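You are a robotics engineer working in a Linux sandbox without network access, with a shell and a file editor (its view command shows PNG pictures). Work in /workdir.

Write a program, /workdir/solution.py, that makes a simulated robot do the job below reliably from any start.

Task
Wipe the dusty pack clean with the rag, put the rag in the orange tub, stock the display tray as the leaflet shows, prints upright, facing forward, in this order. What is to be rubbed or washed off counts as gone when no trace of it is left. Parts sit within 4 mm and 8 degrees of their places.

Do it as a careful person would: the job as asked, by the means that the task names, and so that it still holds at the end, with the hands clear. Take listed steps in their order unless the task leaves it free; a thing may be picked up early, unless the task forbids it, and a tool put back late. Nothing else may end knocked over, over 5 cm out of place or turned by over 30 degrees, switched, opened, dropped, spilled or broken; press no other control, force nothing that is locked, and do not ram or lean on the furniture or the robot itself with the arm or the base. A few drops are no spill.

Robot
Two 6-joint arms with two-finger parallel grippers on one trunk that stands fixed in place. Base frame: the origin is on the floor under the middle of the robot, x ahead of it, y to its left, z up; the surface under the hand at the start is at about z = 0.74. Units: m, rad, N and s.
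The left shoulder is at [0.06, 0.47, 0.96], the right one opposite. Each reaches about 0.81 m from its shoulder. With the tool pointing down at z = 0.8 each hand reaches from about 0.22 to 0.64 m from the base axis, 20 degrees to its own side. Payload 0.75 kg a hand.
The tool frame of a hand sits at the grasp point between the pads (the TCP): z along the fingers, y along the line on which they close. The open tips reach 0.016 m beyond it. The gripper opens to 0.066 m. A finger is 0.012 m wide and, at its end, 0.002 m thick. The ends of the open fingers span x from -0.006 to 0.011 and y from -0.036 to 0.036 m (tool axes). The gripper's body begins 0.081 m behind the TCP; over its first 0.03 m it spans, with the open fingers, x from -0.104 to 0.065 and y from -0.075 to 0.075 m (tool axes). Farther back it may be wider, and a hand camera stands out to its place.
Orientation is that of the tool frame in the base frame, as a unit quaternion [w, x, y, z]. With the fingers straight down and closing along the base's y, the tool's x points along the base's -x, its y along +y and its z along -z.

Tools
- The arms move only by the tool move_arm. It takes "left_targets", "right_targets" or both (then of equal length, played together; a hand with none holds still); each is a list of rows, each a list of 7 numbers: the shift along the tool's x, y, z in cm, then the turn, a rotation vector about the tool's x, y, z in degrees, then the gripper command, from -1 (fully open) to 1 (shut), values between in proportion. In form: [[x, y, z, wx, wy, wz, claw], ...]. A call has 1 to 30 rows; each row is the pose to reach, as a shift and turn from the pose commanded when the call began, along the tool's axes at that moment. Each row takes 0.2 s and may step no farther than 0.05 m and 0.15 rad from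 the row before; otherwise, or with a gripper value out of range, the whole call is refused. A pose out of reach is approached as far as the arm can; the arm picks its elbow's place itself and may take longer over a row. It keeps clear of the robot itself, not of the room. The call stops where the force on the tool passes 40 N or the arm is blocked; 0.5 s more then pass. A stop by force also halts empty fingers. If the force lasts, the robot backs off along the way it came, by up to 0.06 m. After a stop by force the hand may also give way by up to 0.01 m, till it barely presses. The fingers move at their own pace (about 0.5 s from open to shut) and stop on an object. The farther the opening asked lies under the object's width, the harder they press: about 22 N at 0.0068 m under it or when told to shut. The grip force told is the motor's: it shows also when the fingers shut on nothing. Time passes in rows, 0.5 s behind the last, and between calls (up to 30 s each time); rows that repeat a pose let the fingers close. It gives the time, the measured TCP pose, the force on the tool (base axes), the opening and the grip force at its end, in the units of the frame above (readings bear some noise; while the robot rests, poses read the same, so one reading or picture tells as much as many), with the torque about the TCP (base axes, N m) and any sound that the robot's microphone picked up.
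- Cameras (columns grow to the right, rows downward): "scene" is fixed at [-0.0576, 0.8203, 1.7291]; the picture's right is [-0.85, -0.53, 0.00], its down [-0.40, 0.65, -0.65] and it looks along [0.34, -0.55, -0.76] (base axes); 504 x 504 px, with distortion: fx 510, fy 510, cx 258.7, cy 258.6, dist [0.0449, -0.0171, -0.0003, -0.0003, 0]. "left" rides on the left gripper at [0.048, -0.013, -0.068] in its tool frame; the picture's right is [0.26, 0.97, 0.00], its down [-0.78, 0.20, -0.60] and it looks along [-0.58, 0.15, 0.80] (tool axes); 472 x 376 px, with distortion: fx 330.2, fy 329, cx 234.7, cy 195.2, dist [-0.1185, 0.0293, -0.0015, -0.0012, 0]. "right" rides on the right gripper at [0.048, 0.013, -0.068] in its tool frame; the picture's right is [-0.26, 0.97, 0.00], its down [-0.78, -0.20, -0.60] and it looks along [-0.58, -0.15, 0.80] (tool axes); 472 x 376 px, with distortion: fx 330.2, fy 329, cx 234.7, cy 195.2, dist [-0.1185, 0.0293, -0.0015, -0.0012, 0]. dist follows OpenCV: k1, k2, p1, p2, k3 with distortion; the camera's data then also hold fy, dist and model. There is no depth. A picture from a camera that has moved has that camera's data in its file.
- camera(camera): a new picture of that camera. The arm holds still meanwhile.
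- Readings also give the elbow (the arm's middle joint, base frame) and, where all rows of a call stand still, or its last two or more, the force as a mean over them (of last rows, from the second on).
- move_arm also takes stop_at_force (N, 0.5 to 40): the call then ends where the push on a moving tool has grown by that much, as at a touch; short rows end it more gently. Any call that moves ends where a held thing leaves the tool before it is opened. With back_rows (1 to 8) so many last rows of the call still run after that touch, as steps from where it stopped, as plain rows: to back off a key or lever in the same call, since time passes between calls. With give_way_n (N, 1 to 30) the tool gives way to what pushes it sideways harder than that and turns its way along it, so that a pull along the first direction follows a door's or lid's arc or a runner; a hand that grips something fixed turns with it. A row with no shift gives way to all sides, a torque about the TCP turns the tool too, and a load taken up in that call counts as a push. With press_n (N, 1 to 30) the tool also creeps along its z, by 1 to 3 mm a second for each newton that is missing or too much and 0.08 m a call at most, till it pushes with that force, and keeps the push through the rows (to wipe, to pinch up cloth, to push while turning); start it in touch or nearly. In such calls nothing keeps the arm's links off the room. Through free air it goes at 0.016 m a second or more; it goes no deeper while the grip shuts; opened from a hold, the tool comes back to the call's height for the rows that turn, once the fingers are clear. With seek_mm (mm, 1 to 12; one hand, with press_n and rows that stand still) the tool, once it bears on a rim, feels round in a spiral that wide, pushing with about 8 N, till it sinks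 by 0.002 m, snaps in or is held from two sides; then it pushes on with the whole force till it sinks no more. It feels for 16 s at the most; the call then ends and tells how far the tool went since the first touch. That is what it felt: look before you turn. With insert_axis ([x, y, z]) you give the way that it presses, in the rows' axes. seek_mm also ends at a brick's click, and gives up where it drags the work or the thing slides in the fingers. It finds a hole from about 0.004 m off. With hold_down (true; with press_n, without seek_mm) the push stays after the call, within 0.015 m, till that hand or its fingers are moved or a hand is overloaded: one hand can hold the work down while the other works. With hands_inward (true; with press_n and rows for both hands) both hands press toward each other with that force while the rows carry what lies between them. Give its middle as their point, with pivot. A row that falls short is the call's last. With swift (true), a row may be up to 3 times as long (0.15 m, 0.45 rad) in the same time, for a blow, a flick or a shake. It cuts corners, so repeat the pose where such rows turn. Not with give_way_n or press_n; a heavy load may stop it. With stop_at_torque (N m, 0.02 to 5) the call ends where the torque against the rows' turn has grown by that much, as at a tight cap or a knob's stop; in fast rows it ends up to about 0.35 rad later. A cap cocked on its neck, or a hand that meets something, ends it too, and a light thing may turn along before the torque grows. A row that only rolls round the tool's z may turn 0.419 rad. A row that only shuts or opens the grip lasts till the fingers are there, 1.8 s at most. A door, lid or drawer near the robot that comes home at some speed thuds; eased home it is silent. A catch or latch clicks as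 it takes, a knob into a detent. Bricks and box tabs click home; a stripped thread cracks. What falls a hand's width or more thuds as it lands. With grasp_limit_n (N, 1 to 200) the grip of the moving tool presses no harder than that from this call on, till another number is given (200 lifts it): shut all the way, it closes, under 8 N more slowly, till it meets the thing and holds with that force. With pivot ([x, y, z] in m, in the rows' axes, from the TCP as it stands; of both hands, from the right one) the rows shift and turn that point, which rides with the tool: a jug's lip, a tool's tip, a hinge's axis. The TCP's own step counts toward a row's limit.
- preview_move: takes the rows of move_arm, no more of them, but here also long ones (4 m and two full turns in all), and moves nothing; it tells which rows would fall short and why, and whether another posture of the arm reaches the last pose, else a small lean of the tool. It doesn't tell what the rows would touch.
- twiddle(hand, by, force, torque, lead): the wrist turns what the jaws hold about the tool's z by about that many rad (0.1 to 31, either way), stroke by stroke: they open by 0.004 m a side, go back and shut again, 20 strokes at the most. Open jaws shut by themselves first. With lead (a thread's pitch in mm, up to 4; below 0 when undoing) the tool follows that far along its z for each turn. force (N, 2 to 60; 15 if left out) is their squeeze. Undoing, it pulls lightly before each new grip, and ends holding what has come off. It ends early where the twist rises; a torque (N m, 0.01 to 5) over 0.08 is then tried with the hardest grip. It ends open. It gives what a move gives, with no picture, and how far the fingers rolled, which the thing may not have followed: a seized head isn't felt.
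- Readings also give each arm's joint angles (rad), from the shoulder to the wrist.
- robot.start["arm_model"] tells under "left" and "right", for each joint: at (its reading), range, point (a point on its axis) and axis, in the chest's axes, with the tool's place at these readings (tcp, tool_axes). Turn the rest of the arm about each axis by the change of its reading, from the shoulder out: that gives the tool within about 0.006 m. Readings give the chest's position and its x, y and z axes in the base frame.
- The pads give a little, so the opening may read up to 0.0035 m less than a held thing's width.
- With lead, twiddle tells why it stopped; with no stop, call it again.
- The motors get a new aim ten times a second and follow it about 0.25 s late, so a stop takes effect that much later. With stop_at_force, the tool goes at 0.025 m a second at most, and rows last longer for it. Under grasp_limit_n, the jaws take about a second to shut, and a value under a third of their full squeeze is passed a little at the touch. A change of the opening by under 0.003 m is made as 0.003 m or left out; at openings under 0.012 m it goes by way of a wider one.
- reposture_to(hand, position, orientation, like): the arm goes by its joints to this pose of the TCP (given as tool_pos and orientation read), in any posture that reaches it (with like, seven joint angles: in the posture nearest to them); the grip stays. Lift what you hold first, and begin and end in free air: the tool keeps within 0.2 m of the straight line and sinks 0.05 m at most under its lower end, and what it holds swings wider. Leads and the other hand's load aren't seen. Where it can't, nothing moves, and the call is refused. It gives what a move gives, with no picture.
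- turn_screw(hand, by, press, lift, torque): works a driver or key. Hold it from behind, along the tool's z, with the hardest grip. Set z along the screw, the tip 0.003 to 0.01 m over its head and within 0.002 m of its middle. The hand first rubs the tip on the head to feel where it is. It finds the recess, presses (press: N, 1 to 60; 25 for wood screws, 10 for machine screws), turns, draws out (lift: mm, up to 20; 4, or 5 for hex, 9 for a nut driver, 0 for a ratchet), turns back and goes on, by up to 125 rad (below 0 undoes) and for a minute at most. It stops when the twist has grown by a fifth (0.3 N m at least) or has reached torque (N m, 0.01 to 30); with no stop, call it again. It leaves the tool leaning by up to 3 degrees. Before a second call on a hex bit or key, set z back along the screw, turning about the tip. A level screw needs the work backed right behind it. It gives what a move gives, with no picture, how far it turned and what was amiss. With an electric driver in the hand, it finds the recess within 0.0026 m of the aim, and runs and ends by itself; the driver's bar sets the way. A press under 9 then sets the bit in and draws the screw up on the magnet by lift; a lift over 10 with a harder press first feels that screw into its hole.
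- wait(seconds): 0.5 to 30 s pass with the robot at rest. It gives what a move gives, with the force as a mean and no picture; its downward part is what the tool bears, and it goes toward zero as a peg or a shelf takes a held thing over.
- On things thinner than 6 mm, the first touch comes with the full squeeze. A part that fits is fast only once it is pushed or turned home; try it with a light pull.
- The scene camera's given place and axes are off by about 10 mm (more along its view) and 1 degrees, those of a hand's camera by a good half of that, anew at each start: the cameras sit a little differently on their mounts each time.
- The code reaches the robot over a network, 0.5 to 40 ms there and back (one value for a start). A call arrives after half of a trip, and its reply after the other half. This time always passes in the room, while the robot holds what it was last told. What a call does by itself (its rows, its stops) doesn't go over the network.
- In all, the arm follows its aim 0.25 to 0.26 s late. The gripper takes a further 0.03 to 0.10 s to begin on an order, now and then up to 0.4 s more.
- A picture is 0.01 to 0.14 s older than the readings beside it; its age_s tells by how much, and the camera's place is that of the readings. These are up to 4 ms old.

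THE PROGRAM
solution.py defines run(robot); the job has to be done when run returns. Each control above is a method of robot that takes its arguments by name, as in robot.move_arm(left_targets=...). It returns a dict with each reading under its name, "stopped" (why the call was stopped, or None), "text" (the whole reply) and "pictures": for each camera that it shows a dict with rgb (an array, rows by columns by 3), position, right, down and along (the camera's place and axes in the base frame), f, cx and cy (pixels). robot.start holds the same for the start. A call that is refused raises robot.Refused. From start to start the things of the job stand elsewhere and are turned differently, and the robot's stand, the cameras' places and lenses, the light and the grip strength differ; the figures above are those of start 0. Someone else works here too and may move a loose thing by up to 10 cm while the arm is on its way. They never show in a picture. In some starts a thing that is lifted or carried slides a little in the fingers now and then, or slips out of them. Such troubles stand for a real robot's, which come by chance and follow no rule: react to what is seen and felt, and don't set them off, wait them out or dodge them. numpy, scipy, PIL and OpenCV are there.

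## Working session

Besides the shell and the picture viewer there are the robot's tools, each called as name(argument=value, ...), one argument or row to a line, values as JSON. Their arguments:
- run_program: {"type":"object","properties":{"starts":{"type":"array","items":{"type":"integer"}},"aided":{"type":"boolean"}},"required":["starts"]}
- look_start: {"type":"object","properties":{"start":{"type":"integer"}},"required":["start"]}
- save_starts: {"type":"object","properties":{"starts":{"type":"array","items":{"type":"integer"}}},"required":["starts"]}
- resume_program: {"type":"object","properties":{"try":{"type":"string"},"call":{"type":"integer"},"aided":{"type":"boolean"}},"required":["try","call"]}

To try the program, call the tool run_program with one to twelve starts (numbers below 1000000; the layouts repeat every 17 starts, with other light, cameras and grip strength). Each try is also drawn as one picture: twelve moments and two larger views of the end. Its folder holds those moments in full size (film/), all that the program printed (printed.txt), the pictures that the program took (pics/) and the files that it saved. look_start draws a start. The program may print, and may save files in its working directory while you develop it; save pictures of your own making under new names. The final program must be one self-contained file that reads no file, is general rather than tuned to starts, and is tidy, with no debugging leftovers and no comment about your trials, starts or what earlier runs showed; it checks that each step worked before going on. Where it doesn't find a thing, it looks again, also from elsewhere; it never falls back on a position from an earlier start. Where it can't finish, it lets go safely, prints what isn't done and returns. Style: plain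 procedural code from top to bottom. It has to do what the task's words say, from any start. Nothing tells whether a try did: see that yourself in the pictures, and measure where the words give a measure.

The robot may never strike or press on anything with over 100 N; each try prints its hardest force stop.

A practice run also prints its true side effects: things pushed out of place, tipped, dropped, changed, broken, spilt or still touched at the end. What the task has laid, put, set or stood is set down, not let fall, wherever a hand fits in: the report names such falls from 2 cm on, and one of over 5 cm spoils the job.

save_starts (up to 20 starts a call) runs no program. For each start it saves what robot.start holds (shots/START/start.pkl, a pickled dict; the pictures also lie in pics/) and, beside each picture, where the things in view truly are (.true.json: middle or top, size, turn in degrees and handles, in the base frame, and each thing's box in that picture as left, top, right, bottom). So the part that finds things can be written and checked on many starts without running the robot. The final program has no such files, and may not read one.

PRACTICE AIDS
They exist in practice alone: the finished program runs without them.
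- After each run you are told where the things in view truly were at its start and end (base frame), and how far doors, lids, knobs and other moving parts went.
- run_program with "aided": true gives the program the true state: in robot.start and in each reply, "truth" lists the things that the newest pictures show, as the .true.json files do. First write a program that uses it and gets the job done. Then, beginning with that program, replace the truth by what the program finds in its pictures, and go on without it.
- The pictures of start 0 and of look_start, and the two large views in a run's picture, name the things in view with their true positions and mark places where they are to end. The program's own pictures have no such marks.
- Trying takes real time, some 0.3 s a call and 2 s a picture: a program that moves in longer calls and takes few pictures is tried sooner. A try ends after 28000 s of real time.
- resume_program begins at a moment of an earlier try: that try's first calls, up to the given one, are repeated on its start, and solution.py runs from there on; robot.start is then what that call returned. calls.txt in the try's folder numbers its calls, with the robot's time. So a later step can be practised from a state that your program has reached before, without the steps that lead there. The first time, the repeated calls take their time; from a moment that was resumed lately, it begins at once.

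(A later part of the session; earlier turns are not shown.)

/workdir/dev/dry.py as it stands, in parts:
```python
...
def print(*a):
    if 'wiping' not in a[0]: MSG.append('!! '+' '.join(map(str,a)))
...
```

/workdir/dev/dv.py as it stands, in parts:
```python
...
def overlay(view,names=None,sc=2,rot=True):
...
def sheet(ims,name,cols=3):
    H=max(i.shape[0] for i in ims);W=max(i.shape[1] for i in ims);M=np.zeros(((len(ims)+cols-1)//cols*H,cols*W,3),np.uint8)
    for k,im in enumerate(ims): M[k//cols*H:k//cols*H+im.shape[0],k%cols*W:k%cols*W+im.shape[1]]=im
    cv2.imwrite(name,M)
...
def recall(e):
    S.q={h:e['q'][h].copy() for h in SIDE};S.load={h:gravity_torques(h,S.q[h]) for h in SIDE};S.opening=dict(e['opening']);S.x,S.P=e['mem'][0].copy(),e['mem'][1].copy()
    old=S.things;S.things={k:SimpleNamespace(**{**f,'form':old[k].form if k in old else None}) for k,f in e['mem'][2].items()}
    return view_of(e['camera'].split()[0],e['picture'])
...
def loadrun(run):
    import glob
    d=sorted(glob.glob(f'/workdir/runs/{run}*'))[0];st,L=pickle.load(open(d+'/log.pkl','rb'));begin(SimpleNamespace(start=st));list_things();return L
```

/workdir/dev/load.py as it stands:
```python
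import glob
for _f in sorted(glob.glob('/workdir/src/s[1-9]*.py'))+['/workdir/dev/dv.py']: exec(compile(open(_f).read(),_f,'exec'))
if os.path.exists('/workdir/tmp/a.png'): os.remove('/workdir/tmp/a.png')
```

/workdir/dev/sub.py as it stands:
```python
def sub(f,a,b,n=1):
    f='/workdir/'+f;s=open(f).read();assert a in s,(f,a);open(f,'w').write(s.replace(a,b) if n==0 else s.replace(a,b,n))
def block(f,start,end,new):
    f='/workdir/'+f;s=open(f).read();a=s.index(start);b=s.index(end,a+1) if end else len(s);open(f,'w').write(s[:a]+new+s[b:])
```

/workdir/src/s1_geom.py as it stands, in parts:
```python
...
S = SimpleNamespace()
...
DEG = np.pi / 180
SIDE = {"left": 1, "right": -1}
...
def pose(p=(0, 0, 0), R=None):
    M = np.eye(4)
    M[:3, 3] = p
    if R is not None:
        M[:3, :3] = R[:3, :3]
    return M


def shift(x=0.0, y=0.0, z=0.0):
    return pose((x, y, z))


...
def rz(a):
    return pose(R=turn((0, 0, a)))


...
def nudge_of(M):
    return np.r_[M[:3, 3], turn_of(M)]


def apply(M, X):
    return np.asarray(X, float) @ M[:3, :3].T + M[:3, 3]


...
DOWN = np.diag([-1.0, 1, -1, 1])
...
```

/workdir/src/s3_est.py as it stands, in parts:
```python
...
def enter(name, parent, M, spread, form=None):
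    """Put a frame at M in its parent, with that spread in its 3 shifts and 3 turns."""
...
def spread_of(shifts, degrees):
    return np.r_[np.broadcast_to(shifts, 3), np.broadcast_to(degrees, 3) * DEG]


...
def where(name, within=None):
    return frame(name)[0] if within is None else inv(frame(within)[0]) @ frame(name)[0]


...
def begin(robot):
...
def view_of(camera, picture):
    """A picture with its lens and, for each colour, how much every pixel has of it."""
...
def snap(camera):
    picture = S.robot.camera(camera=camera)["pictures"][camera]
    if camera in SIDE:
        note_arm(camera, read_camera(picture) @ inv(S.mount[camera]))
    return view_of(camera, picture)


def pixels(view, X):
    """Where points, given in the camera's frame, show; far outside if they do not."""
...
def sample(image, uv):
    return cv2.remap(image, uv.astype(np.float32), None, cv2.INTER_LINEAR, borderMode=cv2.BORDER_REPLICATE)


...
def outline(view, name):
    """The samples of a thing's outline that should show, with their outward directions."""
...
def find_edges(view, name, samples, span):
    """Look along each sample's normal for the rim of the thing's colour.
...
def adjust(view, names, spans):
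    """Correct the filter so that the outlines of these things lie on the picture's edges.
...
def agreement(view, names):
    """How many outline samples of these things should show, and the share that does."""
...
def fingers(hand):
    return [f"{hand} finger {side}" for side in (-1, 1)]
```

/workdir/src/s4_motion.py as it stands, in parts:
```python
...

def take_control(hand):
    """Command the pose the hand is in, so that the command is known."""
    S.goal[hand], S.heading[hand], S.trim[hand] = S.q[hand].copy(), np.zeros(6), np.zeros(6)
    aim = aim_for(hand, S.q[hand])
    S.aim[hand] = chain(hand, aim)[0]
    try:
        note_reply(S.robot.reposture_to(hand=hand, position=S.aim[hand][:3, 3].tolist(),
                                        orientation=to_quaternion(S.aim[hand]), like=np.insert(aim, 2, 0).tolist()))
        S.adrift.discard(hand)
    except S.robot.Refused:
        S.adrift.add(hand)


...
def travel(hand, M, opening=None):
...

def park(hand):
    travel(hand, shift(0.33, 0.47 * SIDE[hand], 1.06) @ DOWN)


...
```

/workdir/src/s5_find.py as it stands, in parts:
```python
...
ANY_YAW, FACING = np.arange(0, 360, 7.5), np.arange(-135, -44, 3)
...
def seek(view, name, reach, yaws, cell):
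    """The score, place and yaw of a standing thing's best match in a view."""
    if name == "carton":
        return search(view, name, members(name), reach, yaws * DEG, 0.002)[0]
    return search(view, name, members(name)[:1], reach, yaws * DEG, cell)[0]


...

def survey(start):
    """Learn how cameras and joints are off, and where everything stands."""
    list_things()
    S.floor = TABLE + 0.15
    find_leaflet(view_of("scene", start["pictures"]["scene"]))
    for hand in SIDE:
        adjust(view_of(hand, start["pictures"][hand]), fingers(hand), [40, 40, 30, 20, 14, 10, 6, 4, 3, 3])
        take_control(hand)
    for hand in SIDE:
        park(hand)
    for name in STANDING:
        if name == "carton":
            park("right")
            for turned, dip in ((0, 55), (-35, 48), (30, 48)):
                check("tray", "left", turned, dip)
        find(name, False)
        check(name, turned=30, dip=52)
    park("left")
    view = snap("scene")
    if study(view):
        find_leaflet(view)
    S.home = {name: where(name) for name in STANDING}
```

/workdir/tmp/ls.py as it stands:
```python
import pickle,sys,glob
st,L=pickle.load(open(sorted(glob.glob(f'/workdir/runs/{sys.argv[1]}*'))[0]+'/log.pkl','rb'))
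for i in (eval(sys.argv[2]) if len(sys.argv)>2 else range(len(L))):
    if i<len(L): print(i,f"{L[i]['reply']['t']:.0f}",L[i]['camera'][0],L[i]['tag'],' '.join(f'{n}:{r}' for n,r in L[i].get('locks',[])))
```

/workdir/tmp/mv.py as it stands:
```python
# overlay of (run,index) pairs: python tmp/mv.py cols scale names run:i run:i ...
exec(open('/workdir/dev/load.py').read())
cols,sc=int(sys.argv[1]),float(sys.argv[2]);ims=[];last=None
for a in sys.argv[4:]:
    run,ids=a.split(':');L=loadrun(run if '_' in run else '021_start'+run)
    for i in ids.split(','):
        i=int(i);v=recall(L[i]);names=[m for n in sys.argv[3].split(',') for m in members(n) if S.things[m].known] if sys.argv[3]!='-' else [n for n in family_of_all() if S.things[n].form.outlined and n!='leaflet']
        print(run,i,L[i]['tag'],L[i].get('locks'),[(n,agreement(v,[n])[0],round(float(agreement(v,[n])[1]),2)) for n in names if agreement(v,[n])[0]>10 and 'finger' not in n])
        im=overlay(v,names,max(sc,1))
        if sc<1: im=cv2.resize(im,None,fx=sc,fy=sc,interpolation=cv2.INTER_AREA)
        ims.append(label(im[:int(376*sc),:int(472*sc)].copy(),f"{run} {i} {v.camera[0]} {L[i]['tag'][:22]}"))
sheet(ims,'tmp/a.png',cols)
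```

View /workdir/tmp/a.png

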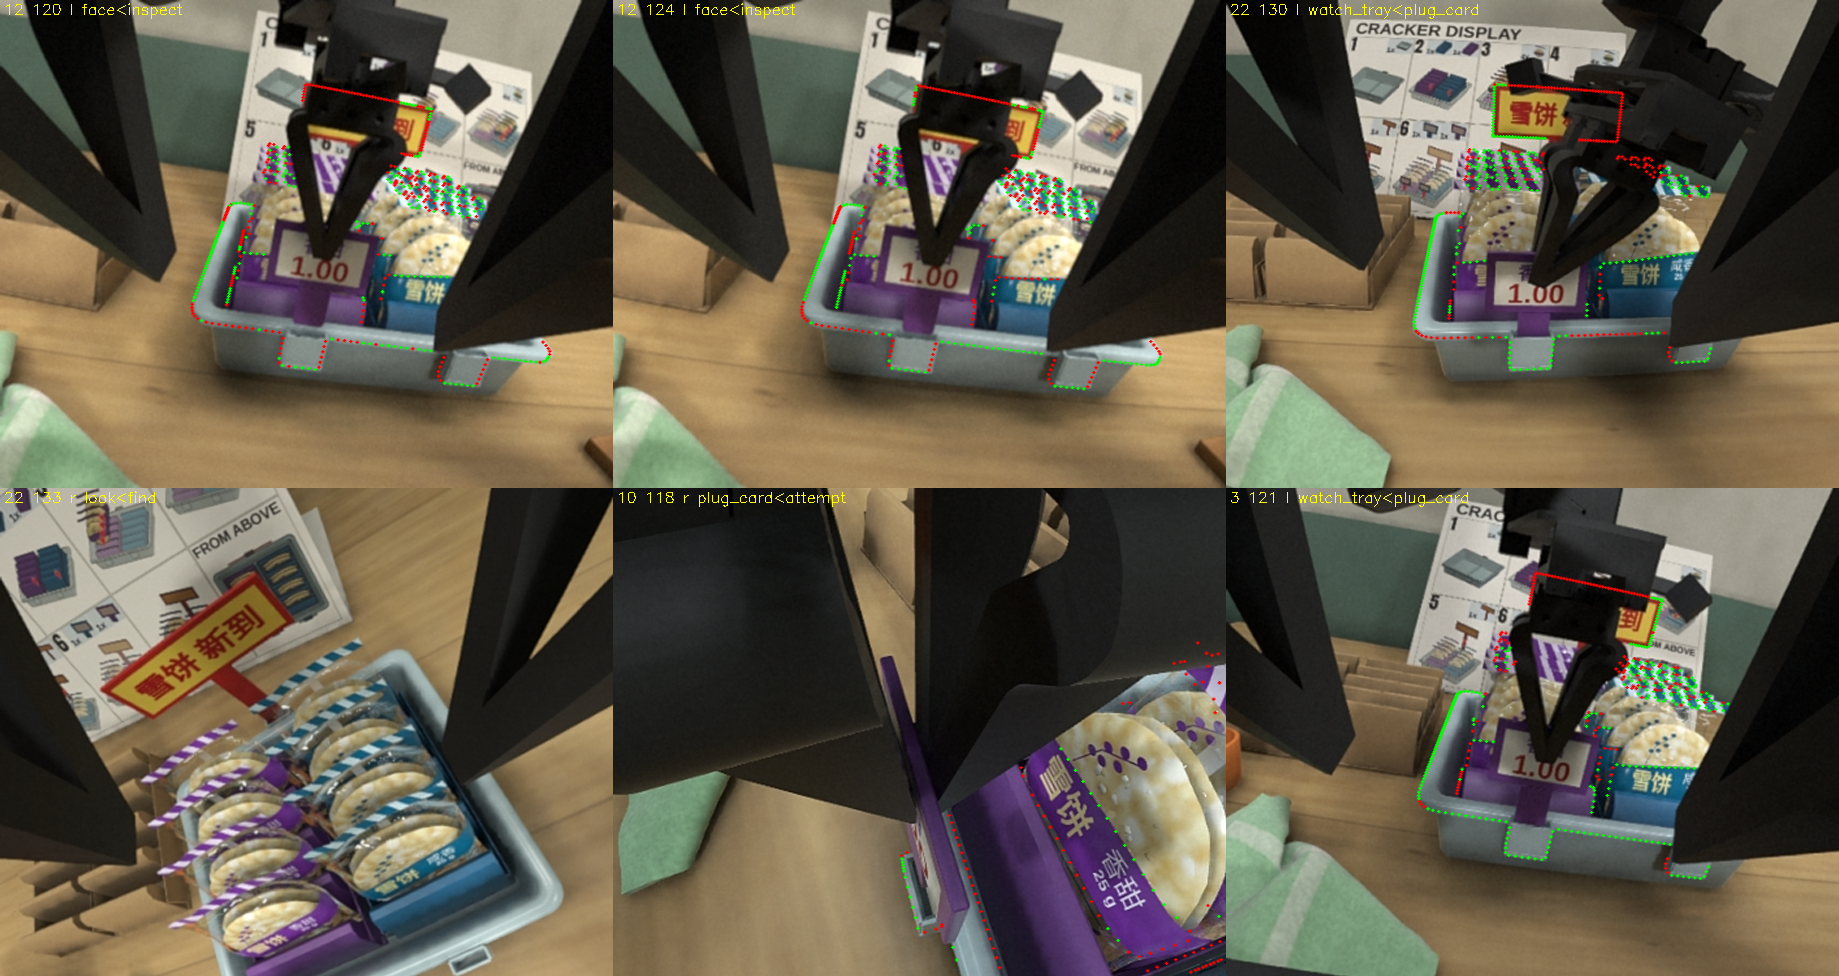

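```bash
cd /workdir && for s in 22 24; do echo == $s; grep -n -E "slid|!!" runs/021_start$s/notes.txt | cut -c1-170 | head -14; python tmp/ls.py 021_start$s | grep -E "carton:0|find|check" | sed -n 14,40p | cut -c1-110; done
```

```text
== 22
2:[97s r93 n26 c59] slide tray 9.4 [   0.8 -101.7   49.9 -165.7   -2.5   21.8] [  6.5 -30.9   0.    0.   -0.  -30. ] | op 66.0 9.4
3:[108s r104 n27 c64] slid [-0.5 -0.1  0.  -0.  -0.   1.3] | op 66.0 66.0
18:[366s r344 n65 c210] slide carton 51.1 [-66.3 -50.9  54.1  -1.6 144.9  -5.1] [ 0.  0.  0.  0.  0. 24.] | op 51.1 25.5
19:[380s r364 n67 c216] slid [-3.8 -3.1  0.   0.   0.   2.7] | op 63.9 25.5
40:[739s r724 n97 c381] !! stock_pack('pack 3', 'blue', 1): Moved carton | op 26.7 65.8
46:[857s r844 n107 c433] slide carton 50.8 [-66.3 -50.9  54.1  -1.6 144.9  -5.1] [  5.8   1.7   0.    0.    0.  -24.1] | op 50.8 26.5
47:[870s r857 n109 c439] slid [-0.3 -2.6  0.   0.   0.   0. ] | op 63.7 26.5
57:[1008s r995 n124 c515] slide tray 9.2 [   0.8 -101.7   49.9 -165.7   -2.5   21.8] [-19.8  26.6   0.    0.    0.   28. ] | op 65.5 9.2
58:[1020s r1014 n125 c520] slid [ 4.3  2.1  0.  -0.  -0.  -2.5] | op 65.5 66.0
62:[1060s r1062 n132 c542] !! plug_card('purple ticket',): Trouble the purple ticket does not go in | op 65.5 2.1
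63:[1071s r1083 n133 c546] !! plug_card('purple ticket',): Moved tray | op 65.5 2.1
93:[1128s r1140 n143 c567] !! CRASH Trouble('the tray is nowhere to be seen') ['attempt', 'recover', 'find'] | op 65.5 65.5
13 36 l look<find tub:125 tray:0 blue rack:0 purple rack:0 block:0
14 39 l look<check tub:128 tray:0 blue rack:0 purple rack:0 block:0
15 47 l look<check tray:171 blue rack:100 purple rack:0 block:0 tub:0
16 50 l look<check tray:214 blue rack:143 purple rack:125 block:0 tub:0
17 55 l look<check tray:198 blue rack:113 purple rack:0 block:0 tub:0
18 58 l look<find 
19 62 l look<find carton:464 tray:0 blue rack:0 purple rack:0 block:0 tub:0
20 68 l look<check carton:449 tray:0 blue rack:0 purple rack:0 block:0 tub:0
21 73 s survey<run tray:186 blue rack:0 purple rack:0 block:0 tub:0 carton:0
24 86 r look<check tray:199 blue rack:0 purple rack:0 block:0 tub:0 carton:99
26 108 r look<check tray:192 blue rack:0 purple rack:0 block:0 tub:0 carton:0
27 112 r look<check purple rack:213 tray:0 blue rack:88 block:0 tub:0 carton:0
38 151 r look<check blue rack:201 tray:72 block:0 tub:0 carton:0
63 354 l look<check carton:373 tray:43 block:0 tub:0
64 361 l slide<bring_within_reach carton:0
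65 372 l look<check carton:0
66 380 l look<find carton:370 tray:0 block:0 tub:0
74 478 r face<<genexpr> carton:0
96 739 r face<<genexpr> carton:0
97 754 l look<find carton:145 tray:0 block:0 tub:0
98 768 r face<<genexpr> carton:0
106 853 l slide<put_back carton:0
107 864 l look<check carton:0
108 870 l look<find carton:74 tray:40 block:0 tub:0
116 957 r look<check block:232 tray:0 tub:0 carton:0
124 1020 r look<check tray:754 block:0 tub:0 carton:0
125 1026 r look<check block:113 tray:376 tub:0 carton:0
== 24
16:[365s r347 n65 c208] slide carton 50.6 [-66.3 -50.9  54.1  -1.6 144.9  -5.1] [-11.4   8.4   0.    0.    0.   45. ] | op 50.6 25.8
17:[385s r373 n67 c216] slid [-2.8 -8.5  0.   0.   0.   4.6] | op 64.5 25.8
43:[828s r823 n103 c413] !! stock_pack('pack 0', 'blue', 0): Moved carton | op 65.5 25.6
44:[850s r840 n105 c421] !! stock_pack('pack 0', 'blue', 0): Moved carton | op 65.5 25.6
45:[872s r857 n107 c429] !! stock_pack('pack 0', 'blue', 0): Moved carton | op 65.5 25.6
57:[882s r865 n108 c433] !! CRASH RuntimeError('stock_pack') ['attempt'] | op 65.5 25.6
13 38 l look<find tub:113 tray:0 blue rack:0 purple rack:0 block:0
14 41 l look<check tub:147 tray:0 blue rack:0 purple rack:0 block:0
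15 49 l look<check tray:165 blue rack:102 purple rack:0 block:96 tub:0
16 54 l look<check tray:192 blue rack:92 purple rack:64 block:0 tub:0
17 59 l look<check tray:205 blue rack:89 purple rack:0 block:32 tub:0
18 62 l look<find 
19 66 l look<find carton:461 tray:0 blue rack:0 purple rack:0 block:0 tub:0
20 72 l look<check carton:449 tray:0 blue rack:0 purple rack:0 block:0 tub:30
21 76 s survey<run tray:128 blue rack:0 purple rack:0 block:0 tub:0 carton:0
24 91 r look<check purple rack:162 tray:0 blue rack:57 block:0 tub:0 carton:0
35 133 r look<check blue rack:203 tray:0 block:0 tub:0 carton:0
62 350 l look<check carton:0
63 352 l look<find carton:359 tray:0 block:0 tub:0
64 360 l slide<bring_within_reach carton:0
65 376 l look<check carton:0
66 385 l look<find carton:368 tray:0 block:0 tub:0
102 828 l slide<put_back carton:0
103 838 l look<find carton:73 tray:0 block:0 tub:66
104 850 l slide<put_back carton:0
105 860 l look<find carton:75 tray:0 block:0 tub:63
106 872 l slide<put_back carton:0
107 882 l look<find carton:71 tray:0 block:0 tub:67
```

```bash
cd /workdir && python tmp/mv.py 3 1.3 carton 22:64,74,96,98 24:102,103
```

```text
22 64 slide<bring_within_reach [('carton', 0)] [('pack 0', 110, 0.36), ('pack 2', 45, 0.62), ('pack 5', 41, 0.24), ('pack 6', 67, 0.33), ('pack 7', 30, 0.27)]
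22 74 face<<genexpr> [('carton', 0)] [('pack 0', 91, 0.4), ('pack 3', 70, 0.66), ('pack 5', 90, 0.66), ('pack 6', 67, 0.66), ('pack 7', 67, 0.82)]
22 96 face<<genexpr> [('carton', 0)] [('pack 0', 88, 0.22), ('pack 3', 85, 0.25)]
22 98 face<<genexpr> [('carton', 0)] [('pack 0', 88, 0.39), ('pack 3', 85, 0.46)]
24 102 slide<put_back [('carton', 0)] [('pack 0', 105, 0.33)]
24 103 look<find [('carton', 73), ('tray', 0), ('block', 0), ('tub', 66)] [('pack 0', 85, 0.86)]
```

View /workdir/tmp/a.png

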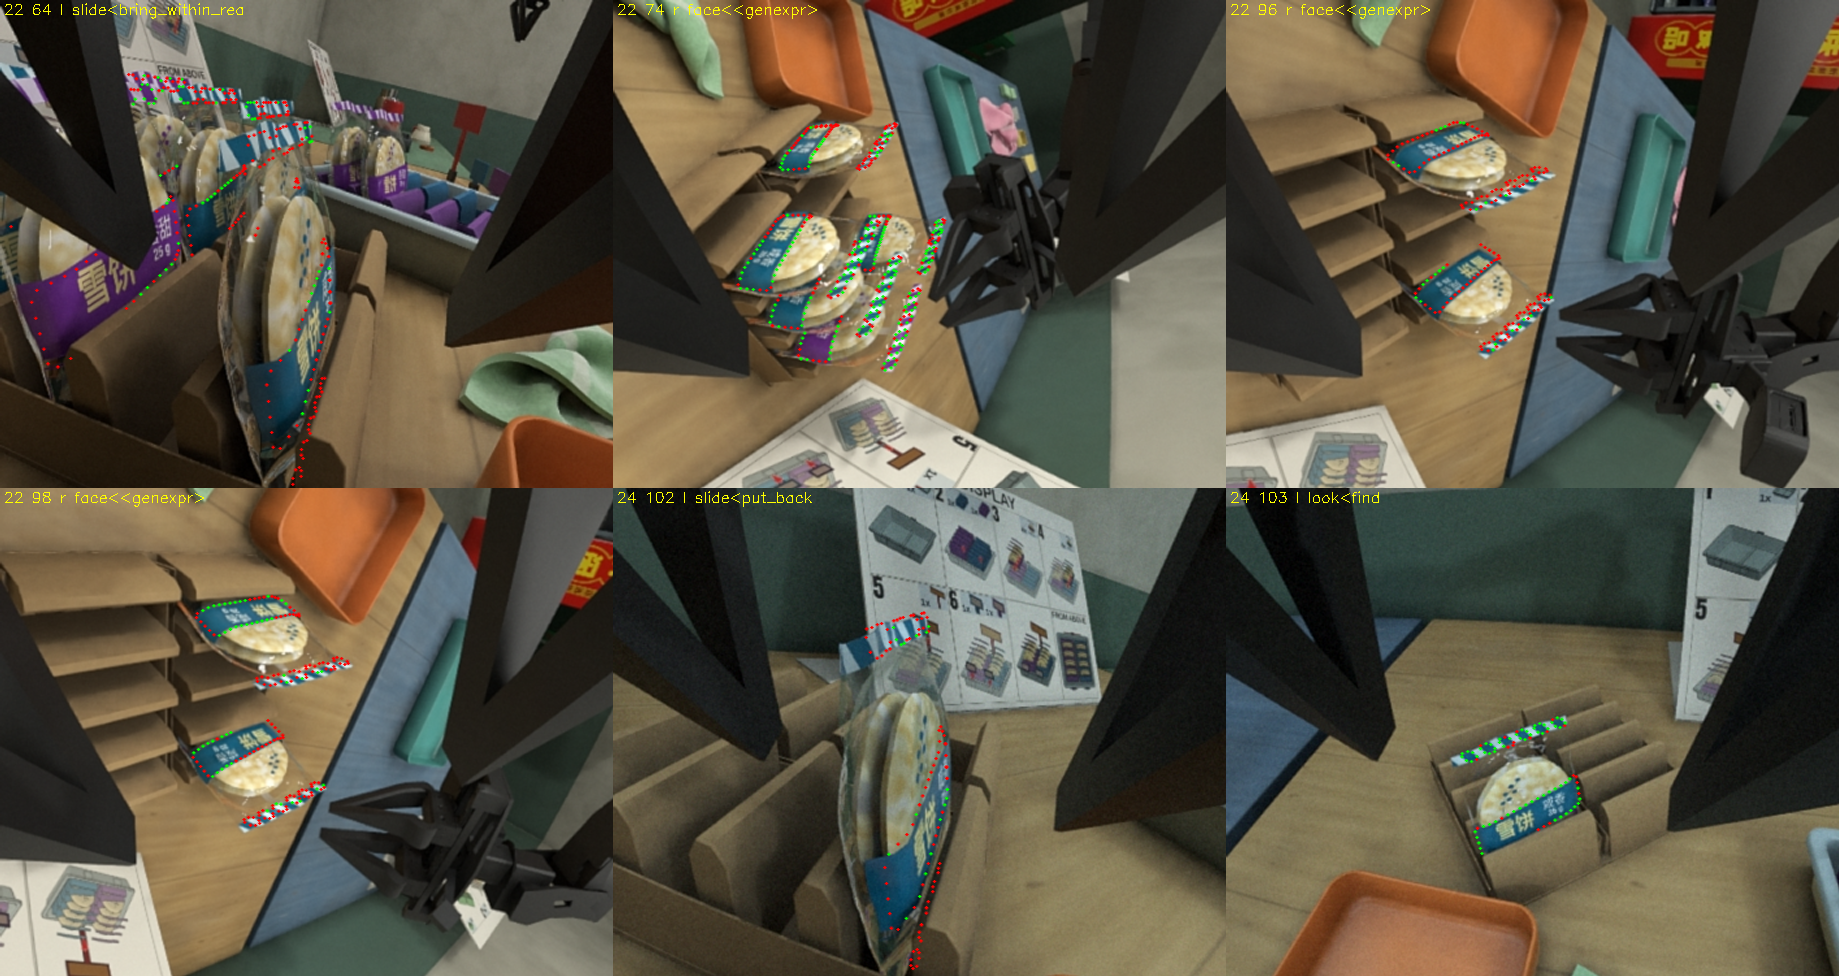

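```bash
cd /workdir && for s in 15 26 10 12; do echo == $s; grep -n -E "slid|!!" runs/021_start$s/notes.txt | cut -c1-150 | head -4; done; python tmp/ls.py 021_start15 "range(22,32)"; python tmp/ls.py 021_start26 "range(6,40)" | cut -c1-90
```

```text
== 15
2:[106s r105 n28 c59] !! draw_tray_near(): Moved tray | op 66.1 30.0
3:[119s r116 n31 c67] !! draw_tray_near(): Moved tray | op 66.1 30.0
4:[132s r128 n34 c75] !! draw_tray_near(): Moved tray | op 66.1 30.0
16:[139s r134 n35 c79] !! CRASH RuntimeError('draw_tray_near') ['attempt'] | op 66.1 66.1
== 26
15:[48s r43 n14 c29] !! CRASH Trouble('the block is nowhere to be seen') ['survey', 'find'] | op 66.0 66.0
== 10
2:[114s r109 n28 c63] !! set_rack('purple',): Trouble the purple rack is not in the fingers | op 65.9 0.0
53:[934s r952 n121 c477] !! plug_card('purple ticket',): Trouble the purple ticket does not go in | op 65.9 1.9
56:[963s r986 n125 c497] !! plug_card('purple ticket',): Trouble the purple ticket does not go in | op 65.9 1.9
59:[994s r1025 n129 c518] !! plug_card('purple ticket',): Trouble the purple ticket does not go in | op 65.9 1.9
== 12
2:[103s r105 n27 c60] slide tray 9.4 [  -3.5 -101.6   49.6 -167.    -0.    -0. ] [  9.2 -10.8   0.    0.    0.   -6. ] | op 65.9 9.4
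3:[110s r112 n28 c65] slid [-4.   1.3  0.   0.  -0.   1.5] | op 65.9 65.9
6:[167s r166 n41 c105] !! set_rack('blue',): Trouble the blue rack is not in the fingers | op 65.9 0.0
55:[936s r957 n122 c490] !! plug_card('purple ticket',): Trouble the purple ticket does not go in | op 65.9 2.0
22 83 l look<check carton:425 tray:0 blue rack:0 purple rack:0 block:0 tub:0
23 88 s survey<run tray:230 blue rack:123 purple rack:186 block:0 tub:0 carton:0
24 91 l look<sort_packs carton:442
25 94 l look<sort_packs carton:439
26 102 r look<check tray:162 blue rack:0 purple rack:0 block:0 tub:0 carton:0
27 106 r slide<bring_within_reach tray:0
28 113 r look<find tray:161 tray:0 tray:0 tray:0 blue rack:0 purple rack:0 block:0 tub:0 carton:0
29 115 r look<check tray:163 blue rack:0 purple rack:0 block:0 tub:0 carton:0
30 119 r slide<bring_within_reach tray:0
31 126 r look<find tray:167 tray:0 tray:0 tray:0 blue rack:0 purple rack:0 block:0 tub:0 carton:0
6 22 s find<survey 
7 26 r look<find purple rack:120 purple rack:105 tray:0 blue rack:54
8 29 r look<check purple rack:212 tray:0 blue rack:107
9 32 r look<find 
10 37 r look<find 
11 40 r look<find 
12 42 r look<find 
13 48 r look<find 
```

```bash
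cd /workdir && python tmp/mv.py 3 1.0 - 15:26,27 10:26,27,28 12:39,40,41 26:9,10,11,12 | cut -c1-200
```

```text
15 26 look<check [('tray', 162), ('blue rack', 0), ('purple rack', 0), ('block', 0), ('tub', 0), ('carton', 0)] [('tray', 192, 0.84), ('blue rack', 117, 0.09)]
15 27 slide<bring_within_reach [('tray', 0)] [('tray', 67, 0.0)]
10 26 look<find [('purple rack', 205), ('purple rack', 0), ('tray', 0), ('blue rack', 0), ('block', 0), ('tub', 0), ('carton', 0)] [('purple rack', 205, 1.0)]
10 27 pick_rack<set_rack [('purple rack', 87)] [('purple rack', 90, 0.97)]
10 28 look<check [('purple rack', 0)] [('purple rack', 211, 0.0)]
12 39 look<check [('blue rack', 202), ('tray', 0), ('block', 0), ('tub', 0), ('carton', 0)] [('tray', 70, 0.96), ('blue rack', 205, 0.99), ('purple rack', 29, 0.0)]
12 40 pick_rack<set_rack [('blue rack', 63)] [('blue rack', 63, 1.0), ('sign', 47, 0.04), ('blue ticket', 11, 1.0)]
12 41 look<check [('blue rack', 0)] [('tray', 85, 0.76), ('blue rack', 205, 0.0), ('purple rack', 28, 0.0)]
26 9 look<find None [('tray', 152, 0.73), ('blue rack', 168, 0.93), ('purple rack', 62, 1.0)]
26 10 look<find None [('tray', 136, 0.98), ('blue rack', 53, 1.0)]
26 11 look<find None [('tray', 51, 0.84), ('blue rack', 95, 0.89), ('purple rack', 143, 0.53)]
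26 12 look<find None [('blue rack', 188, 0.98), ('purple rack', 212, 0.88)]
```

View /workdir/tmp/a.png

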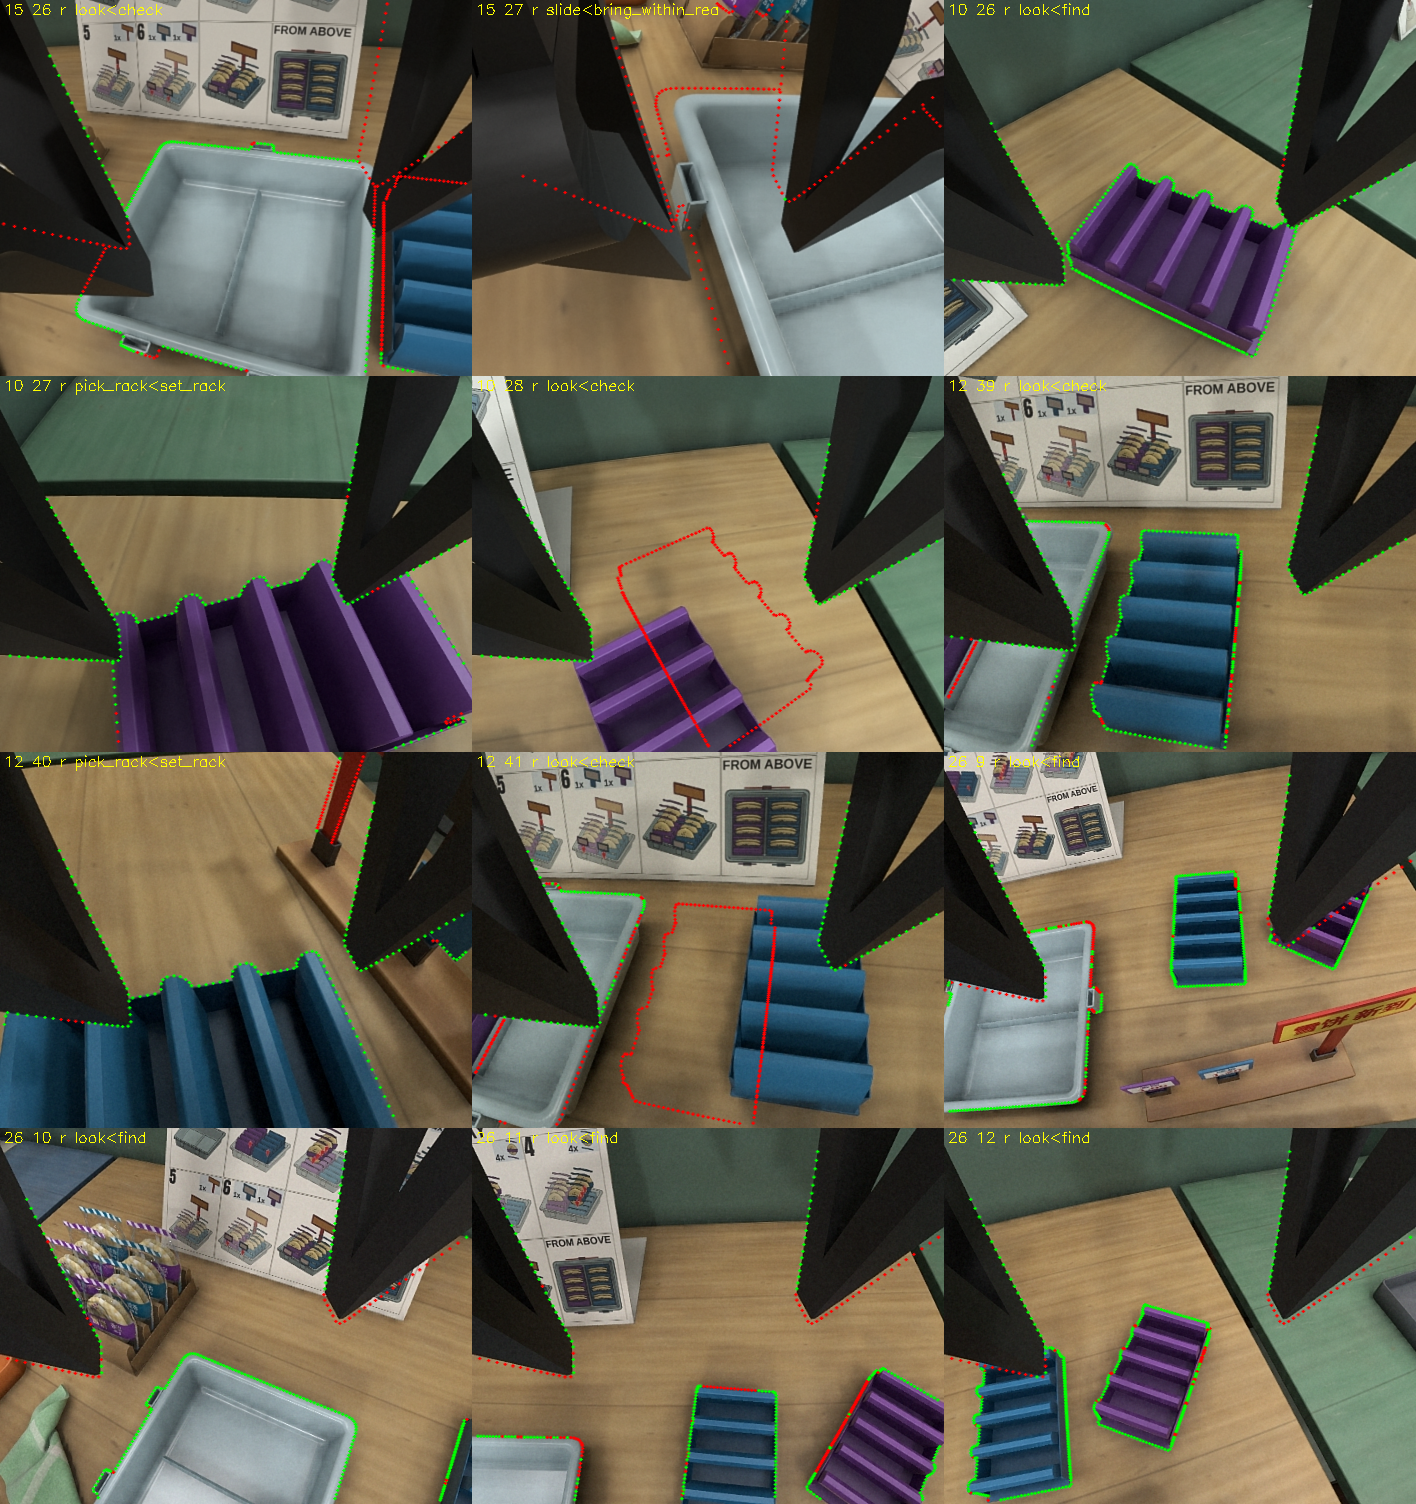

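```bash
cd /workdir
ls shots 2>/dev/null | tr '\n' ' '; cat > tmp/t10.py <<'E'
exec(open('/workdir/dev/load.py').read())
ims=[]
for run in ('15','26'):
    L=loadrun('021_start'+run);st=S.robot.start
    for h in SIDE:
        v=view_of(h,st['pictures'][h]);ims.append(overlay(v,fingers(h),1))
        adjust(v, fingers(h), [40, 40, 30, 20, 14, 10, 6, 4, 3, 3]);print(agreement(v,fingers(h)),S.x[S.things[h+' camera'].at]*1000)
        ims.append(overlay(v,fingers(h),1))
sheet(ims,'tmp/a.png',4)
E
python tmp/t10.py
```

```text
0 1 10 11 12 13 14 15 16 2 3 4 5 6 7 8 9 (98, np.float64(0.9693877551020408)) [ -1.22   1.28 -14.15   6.14   4.09   5.89]
(84, np.float64(0.4523809523809524)) [ 2.32 -3.69  7.37  3.96 -0.02  7.94]
(95, np.float64(0.9789473684210527)) [ 0.95 -1.45 -8.2   0.77  0.9  -3.17]
(87, np.float64(1.0)) [-5.4  -6.6   3.01  2.    2.46 -6.85]
```

View /workdir/tmp/a.png

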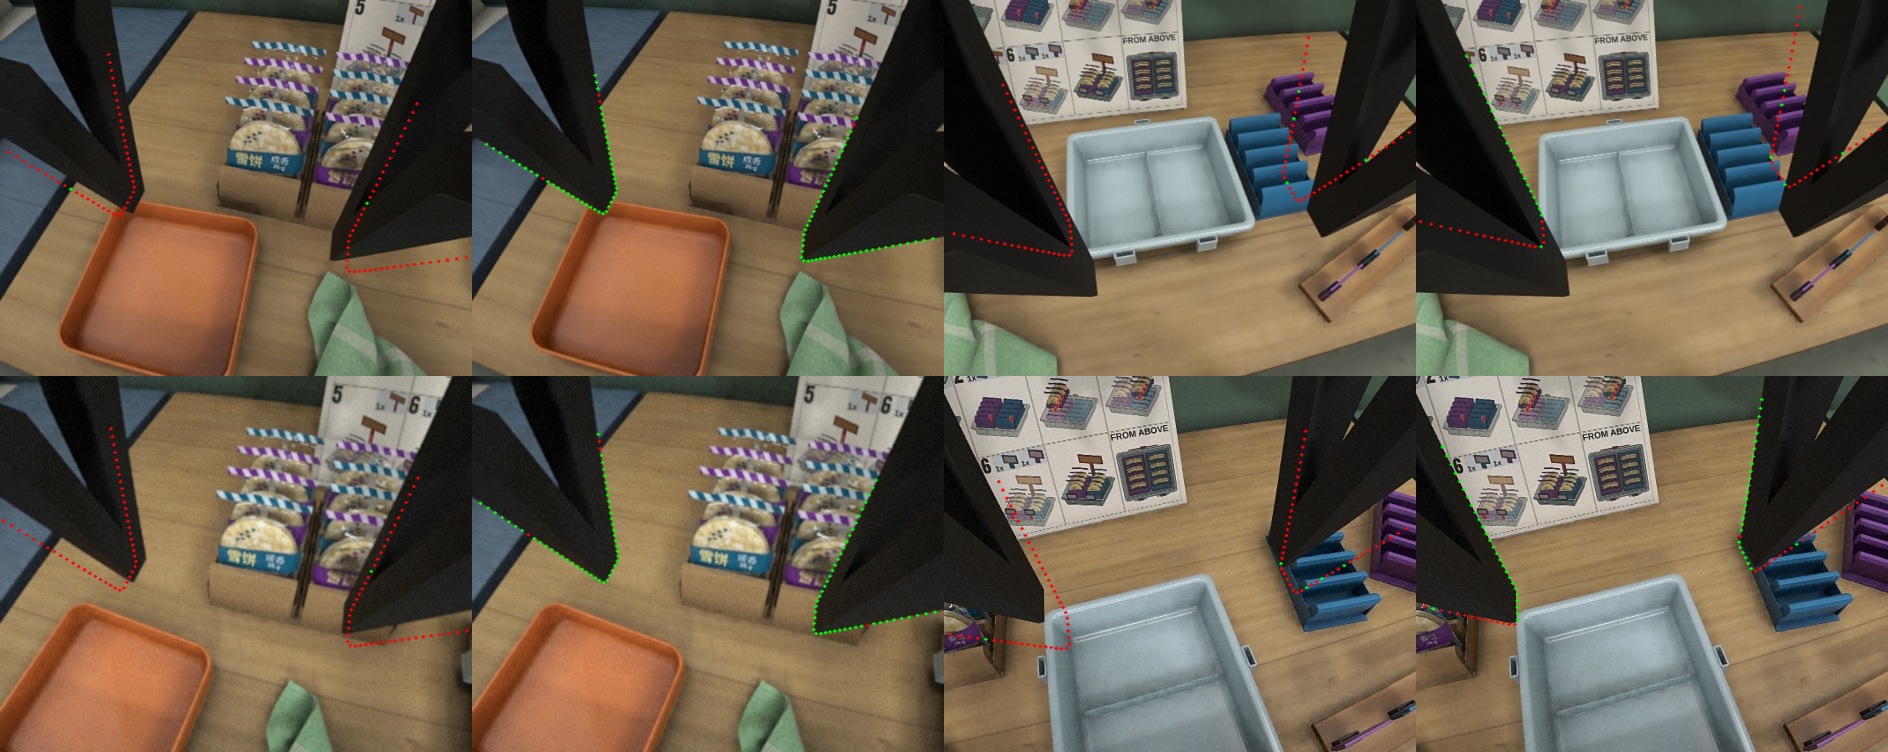

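```bash
cd /workdir && python - <<'E'
exec(open('/workdir/dev/sub.py').read())
f='src/s5_find.py'
sub(f,'''def survey(start):''','''def mount_camera(hand, pictures):
    """Find from the fingers how a hand's camera sits; they alone are dark in all its pictures."""
    view = view_of(hand, {**pictures[-1], "rgb": np.max([picture["rgb"] for picture in pictures], 0)})
    shifts = np.mgrid[-15:15.1:1.5, -15:15.1:1.5, -27:27.1:3].reshape(3, -1).T / 1000
    score = 0
    for name in fingers(hand):
        points, _, out = outline(view, name)
        for side in (-1, 1):
            uv = pixels(view, apply(where(name, view.camera), points + side * 0.001 * out) - shifts[:, None])
            score -= side * sample(view.colours["black"], uv).sum(1)
    enter(view.camera, hand, S.mount[hand] @ pose(shifts[score.argmax()]), spread_of((0.004, 0.004, 0.008), 0.4))
    adjust(view, fingers(hand), [14, 14, 10, 7, 5, 4, 3, 3])
    return agreement(view, fingers(hand))[1] > 0.9


def survey(start):''')
sub(f,'''        adjust(view_of(hand, start["pictures"][hand]), fingers(hand), [40, 40, 30, 20, 14, 10, 6, 4, 3, 3])
        take_control(hand)
    for hand in SIDE:
        park(hand)
''','''        take_control(hand)
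    for hand in SIDE:
        pictures = [start["pictures"][hand]]
        for turned in (25, -25, 50):
            travel(hand, resting(hand) @ rz(turned * DEG))
            pictures.append(snap(hand).picture)
            if mount_camera(hand, pictures):
                break
''')
sub('src/s4_motion.py','''def park(hand):
    travel(hand, shift(0.33, 0.47 * SIDE[hand], 1.06) @ DOWN)
''','''def resting(hand):
    return shift(0.33, 0.47 * SIDE[hand], 1.06) @ DOWN


def park(hand):
    travel(hand, resting(hand))
''')
E
cat > tmp/t10.py <<'E'
exec(open('/workdir/dev/load.py').read())
import glob
def fine(v,h):
    o=np.concatenate([find_edges(v,n,outline(v,n),3)[1] for n in fingers(h)]);return round(float((abs(o)<.8).mean()),2)
for d in sorted(glob.glob('runs/02[01]_*')):
    st,L=pickle.load(open(d+'/log.pkl','rb'));out=[]
    for h in SIDE:
        other=[e['picture'] for e in L if e['camera']==h+' camera' and e['opening'][h]>.0655][:1]
        for pics in ([st['pictures'][h]],[st['pictures'][h]]+other):
            begin(SimpleNamespace(start=st));ok=mount_camera(h,pics);v=view_of(h,{**pics[-1],'rgb':np.max([p['rgb'] for p in pics],0)})
            out.append(f"{int(ok)} {fine(v,h)} {(nudge_of(inv(S.mount[h])@where(h+' camera',h))[:3]*1000).round(1)}")
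    print(d[5:],' | '.join(out))
E
python tmp/t10.py
```

```text
020_start0 1 0.97 [ 1.6 -2.3 -1.2] | 1 1.0 [ 1.6 -2.3 -1.3] | 1 0.98 [-0.  -1.3 -2.4] | 1 1.0 [-0.  -1.3 -2.4]
020_start1003 1 0.98 [ 3.3 -7.4  0.9] | 1 0.97 [ 3.2 -7.4  1. ] | 1 0.94 [-1.7  3.9 -0.5] | 1 0.98 [-1.6  3.8 -0.5]
020_start1010 1 0.99 [-0.2  1.4 -2.3] | 1 1.0 [-0.3  1.4 -2.3] | 1 0.99 [-5.3  3.8  0.3] | 1 1.0 [-5.3  3.8  0.3]
020_start5 1 0.99 [ 4.3  0.1 -0.5] | 1 1.0 [ 4.2  0.1 -0.5] | 1 0.99 [-2.1 -0.5  9.9] | 1 1.0 [-2.1 -0.4 10. ]
020_start7 1 0.99 [-0.8 -3.8 11.4] | 1 1.0 [-0.8 -3.9 11.4] | 1 0.99 [2.5 0.7 6.5] | 1 1.0 [2.5 0.7 6.5]
020_start9 1 1.0 [ -6.8   5.  -17.5] | 1 1.0 [ -6.8   5.  -17.5] | 1 0.89 [-3.6 -1.1 -7. ] | 1 1.0 [-3.5 -1.1 -7. ]
021_start10 1 0.98 [-0.7 -3.8 -5.1] | 1 1.0 [-0.7 -3.8 -5. ] | 1 0.97 [-2.1  4.7 -0. ] | 1 0.99 [-2.1  4.7 -0. ]
021_start11 1 0.95 [ 2.3  3.4 -9.5] | 1 1.0 [ 2.3  3.4 -9.6] | 1 0.99 [-1.8 -0.2  3.8] | 1 0.95 [-1.8 -0.1  3.8]
021_start12 1 0.95 [-2.   1.2 -6.5] | 1 0.99 [-2.   1.2 -6.5] | 1 0.99 [1.6 0.6 4. ] | 1 0.99 [1.6 0.5 4. ]
021_start13 1 1.0 [1.4 3.  1.3] | 1 0.99 [1.4 3.  1.2] | 1 1.0 [-2.3  2.8  3. ] | 1 1.0 [-2.3  2.8  3. ]
021_start15 1 0.98 [ -1.2   1.3 -14.2] | 1 0.99 [ -1.2   1.2 -14.1] | 1 0.99 [ 6.4 10.9  0.8] | 1 0.99 [ 6.3 10.8  0.8]
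021_start16 1 0.97 [ 4.3  3.4 -1.6] | 1 1.0 [ 4.3  3.3 -1.6] | 1 0.97 [ 2.6 -4.3 -3.4] | 1 0.95 [ 2.6 -4.5 -3.3]
021_start2 1 0.91 [-0.1  3.   2.8] | 1 0.97 [0.  3.  2.8] | 1 0.9 [ 2.6 -2.5 -0.4] | 1 0.98 [ 2.6 -2.5 -0.4]
021_start22 1 0.95 [-3.3 -3.1  4.2] | 1 0.96 [-3.3 -3.1  4.2] | 1 0.96 [-2.2  2.5  9.6] | 1 0.99 [-2.2  2.5  9.6]
021_start24 1 0.97 [-2.8 -1.4 -0.4] | 1 1.0 [-2.8 -1.5 -0.4] | 1 0.98 [  4.3   0.5 -16.8] | 1 0.99 [  4.4   0.5 -16.7]
021_start26 1 0.97 [ 1.  -1.5 -8.2] | 1 0.97 [ 1.  -1.5 -8.2] | 1 0.85 [-5.1 -8.   3.9] | 1 0.99 [-5.1 -8.3  4.3]
021_start3 1 0.99 [-6.2 -1.1 13.6] | 1 0.99 [-6.2 -1.1 13.6] | 1 0.94 [-1.2  1.1  4.2] | 1 1.0 [-1.2  1.1  4.2]
021_start4 1 0.99 [ 5.4  0.7 10. ] | 1 0.99 [ 5.4  0.7 10.1] | 1 0.97 [-0.2  3.8 -5.5] | 1 1.0 [-0.2  3.8 -5.6]
```

```bash
cd /workdir && python - <<'E'
exec(open('/workdir/dev/sub.py').read())
sub('src/s5_find.py','''    shifts = np.mgrid[-15:15.1''','''    enter(view.camera, hand, S.mount[hand], np.zeros(6))
    shifts = np.mgrid[-15:15.1''')
E
cat > tmp/t11.py <<'E'
exec(open('/workdir/dev/load.py').read())
L=loadrun('021_start26');ims=[]
for i in (9,13):
    v=recall(L[i]);print(where('block')[:3,3],seek(v,'block',0.3,FACING,0.006))
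    ims+=[v.picture['rgb'][::-1,::-1,::-1],np.dstack([np.uint8(v.colours['red']*255)[::-1,::-1]]*3)]
sheet(ims,'tmp/a.png',4)
E
python tmp/t11.py; cat dev/layouts.py; python - <<'E'
import json,glob
for s in range(17):
    T=json.load(open(glob.glob(f'/workdir/shots/{s}/pics/*scene.true.json')[0]))
    T=T if isinstance(T,list) else T.get('things',T)
    print(s,[(t['name'],[round(v,2) for v in t.get('centre',t.get('top'))[:2]],t['yaw']) for t in T if any(w in t['name'] for w in ('red sign','purple price','rag'))])
E
```

```text
[ 0.35 -0.38  0.74] (np.float64(0.039458652625337313), np.float64(0.24799999999999997), np.float64(-0.458), np.float64(-1.4660765716752369))
[ 0.33 -0.15  0.74] (np.float64(5.55632829929485e-08), np.float64(0.276), np.float64(-0.378), np.float64(-0.8901179185171081))
import json,numpy as np
def layout(i):
    T={}
    for c in ['scene','left','right']:
        for t in json.load(open(f'/workdir/shots/{i}/pics/000_{c}.true.json'))['things']: T[t['name']]=t
    o={k:(*t.get('centre',t.get('top'))[:2],t.get('yaw',0)) for k,t in T.items()}
    x,y,a=o['dusty pack'];c,s=np.cos(np.radians(a)),np.sin(np.radians(a))
    o['carton']=(x-(c*.05+s*.0444),y-(s*.05-c*.0444),a)
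    return o
0 [('purple price ticket', [0.32, -0.27], -104.0), ('red sign', [0.27, -0.46], -104.0)]Traceback (most recent call last):
  File "<stdin>", line 5, in <module>
KeyError: 'yaw'
```

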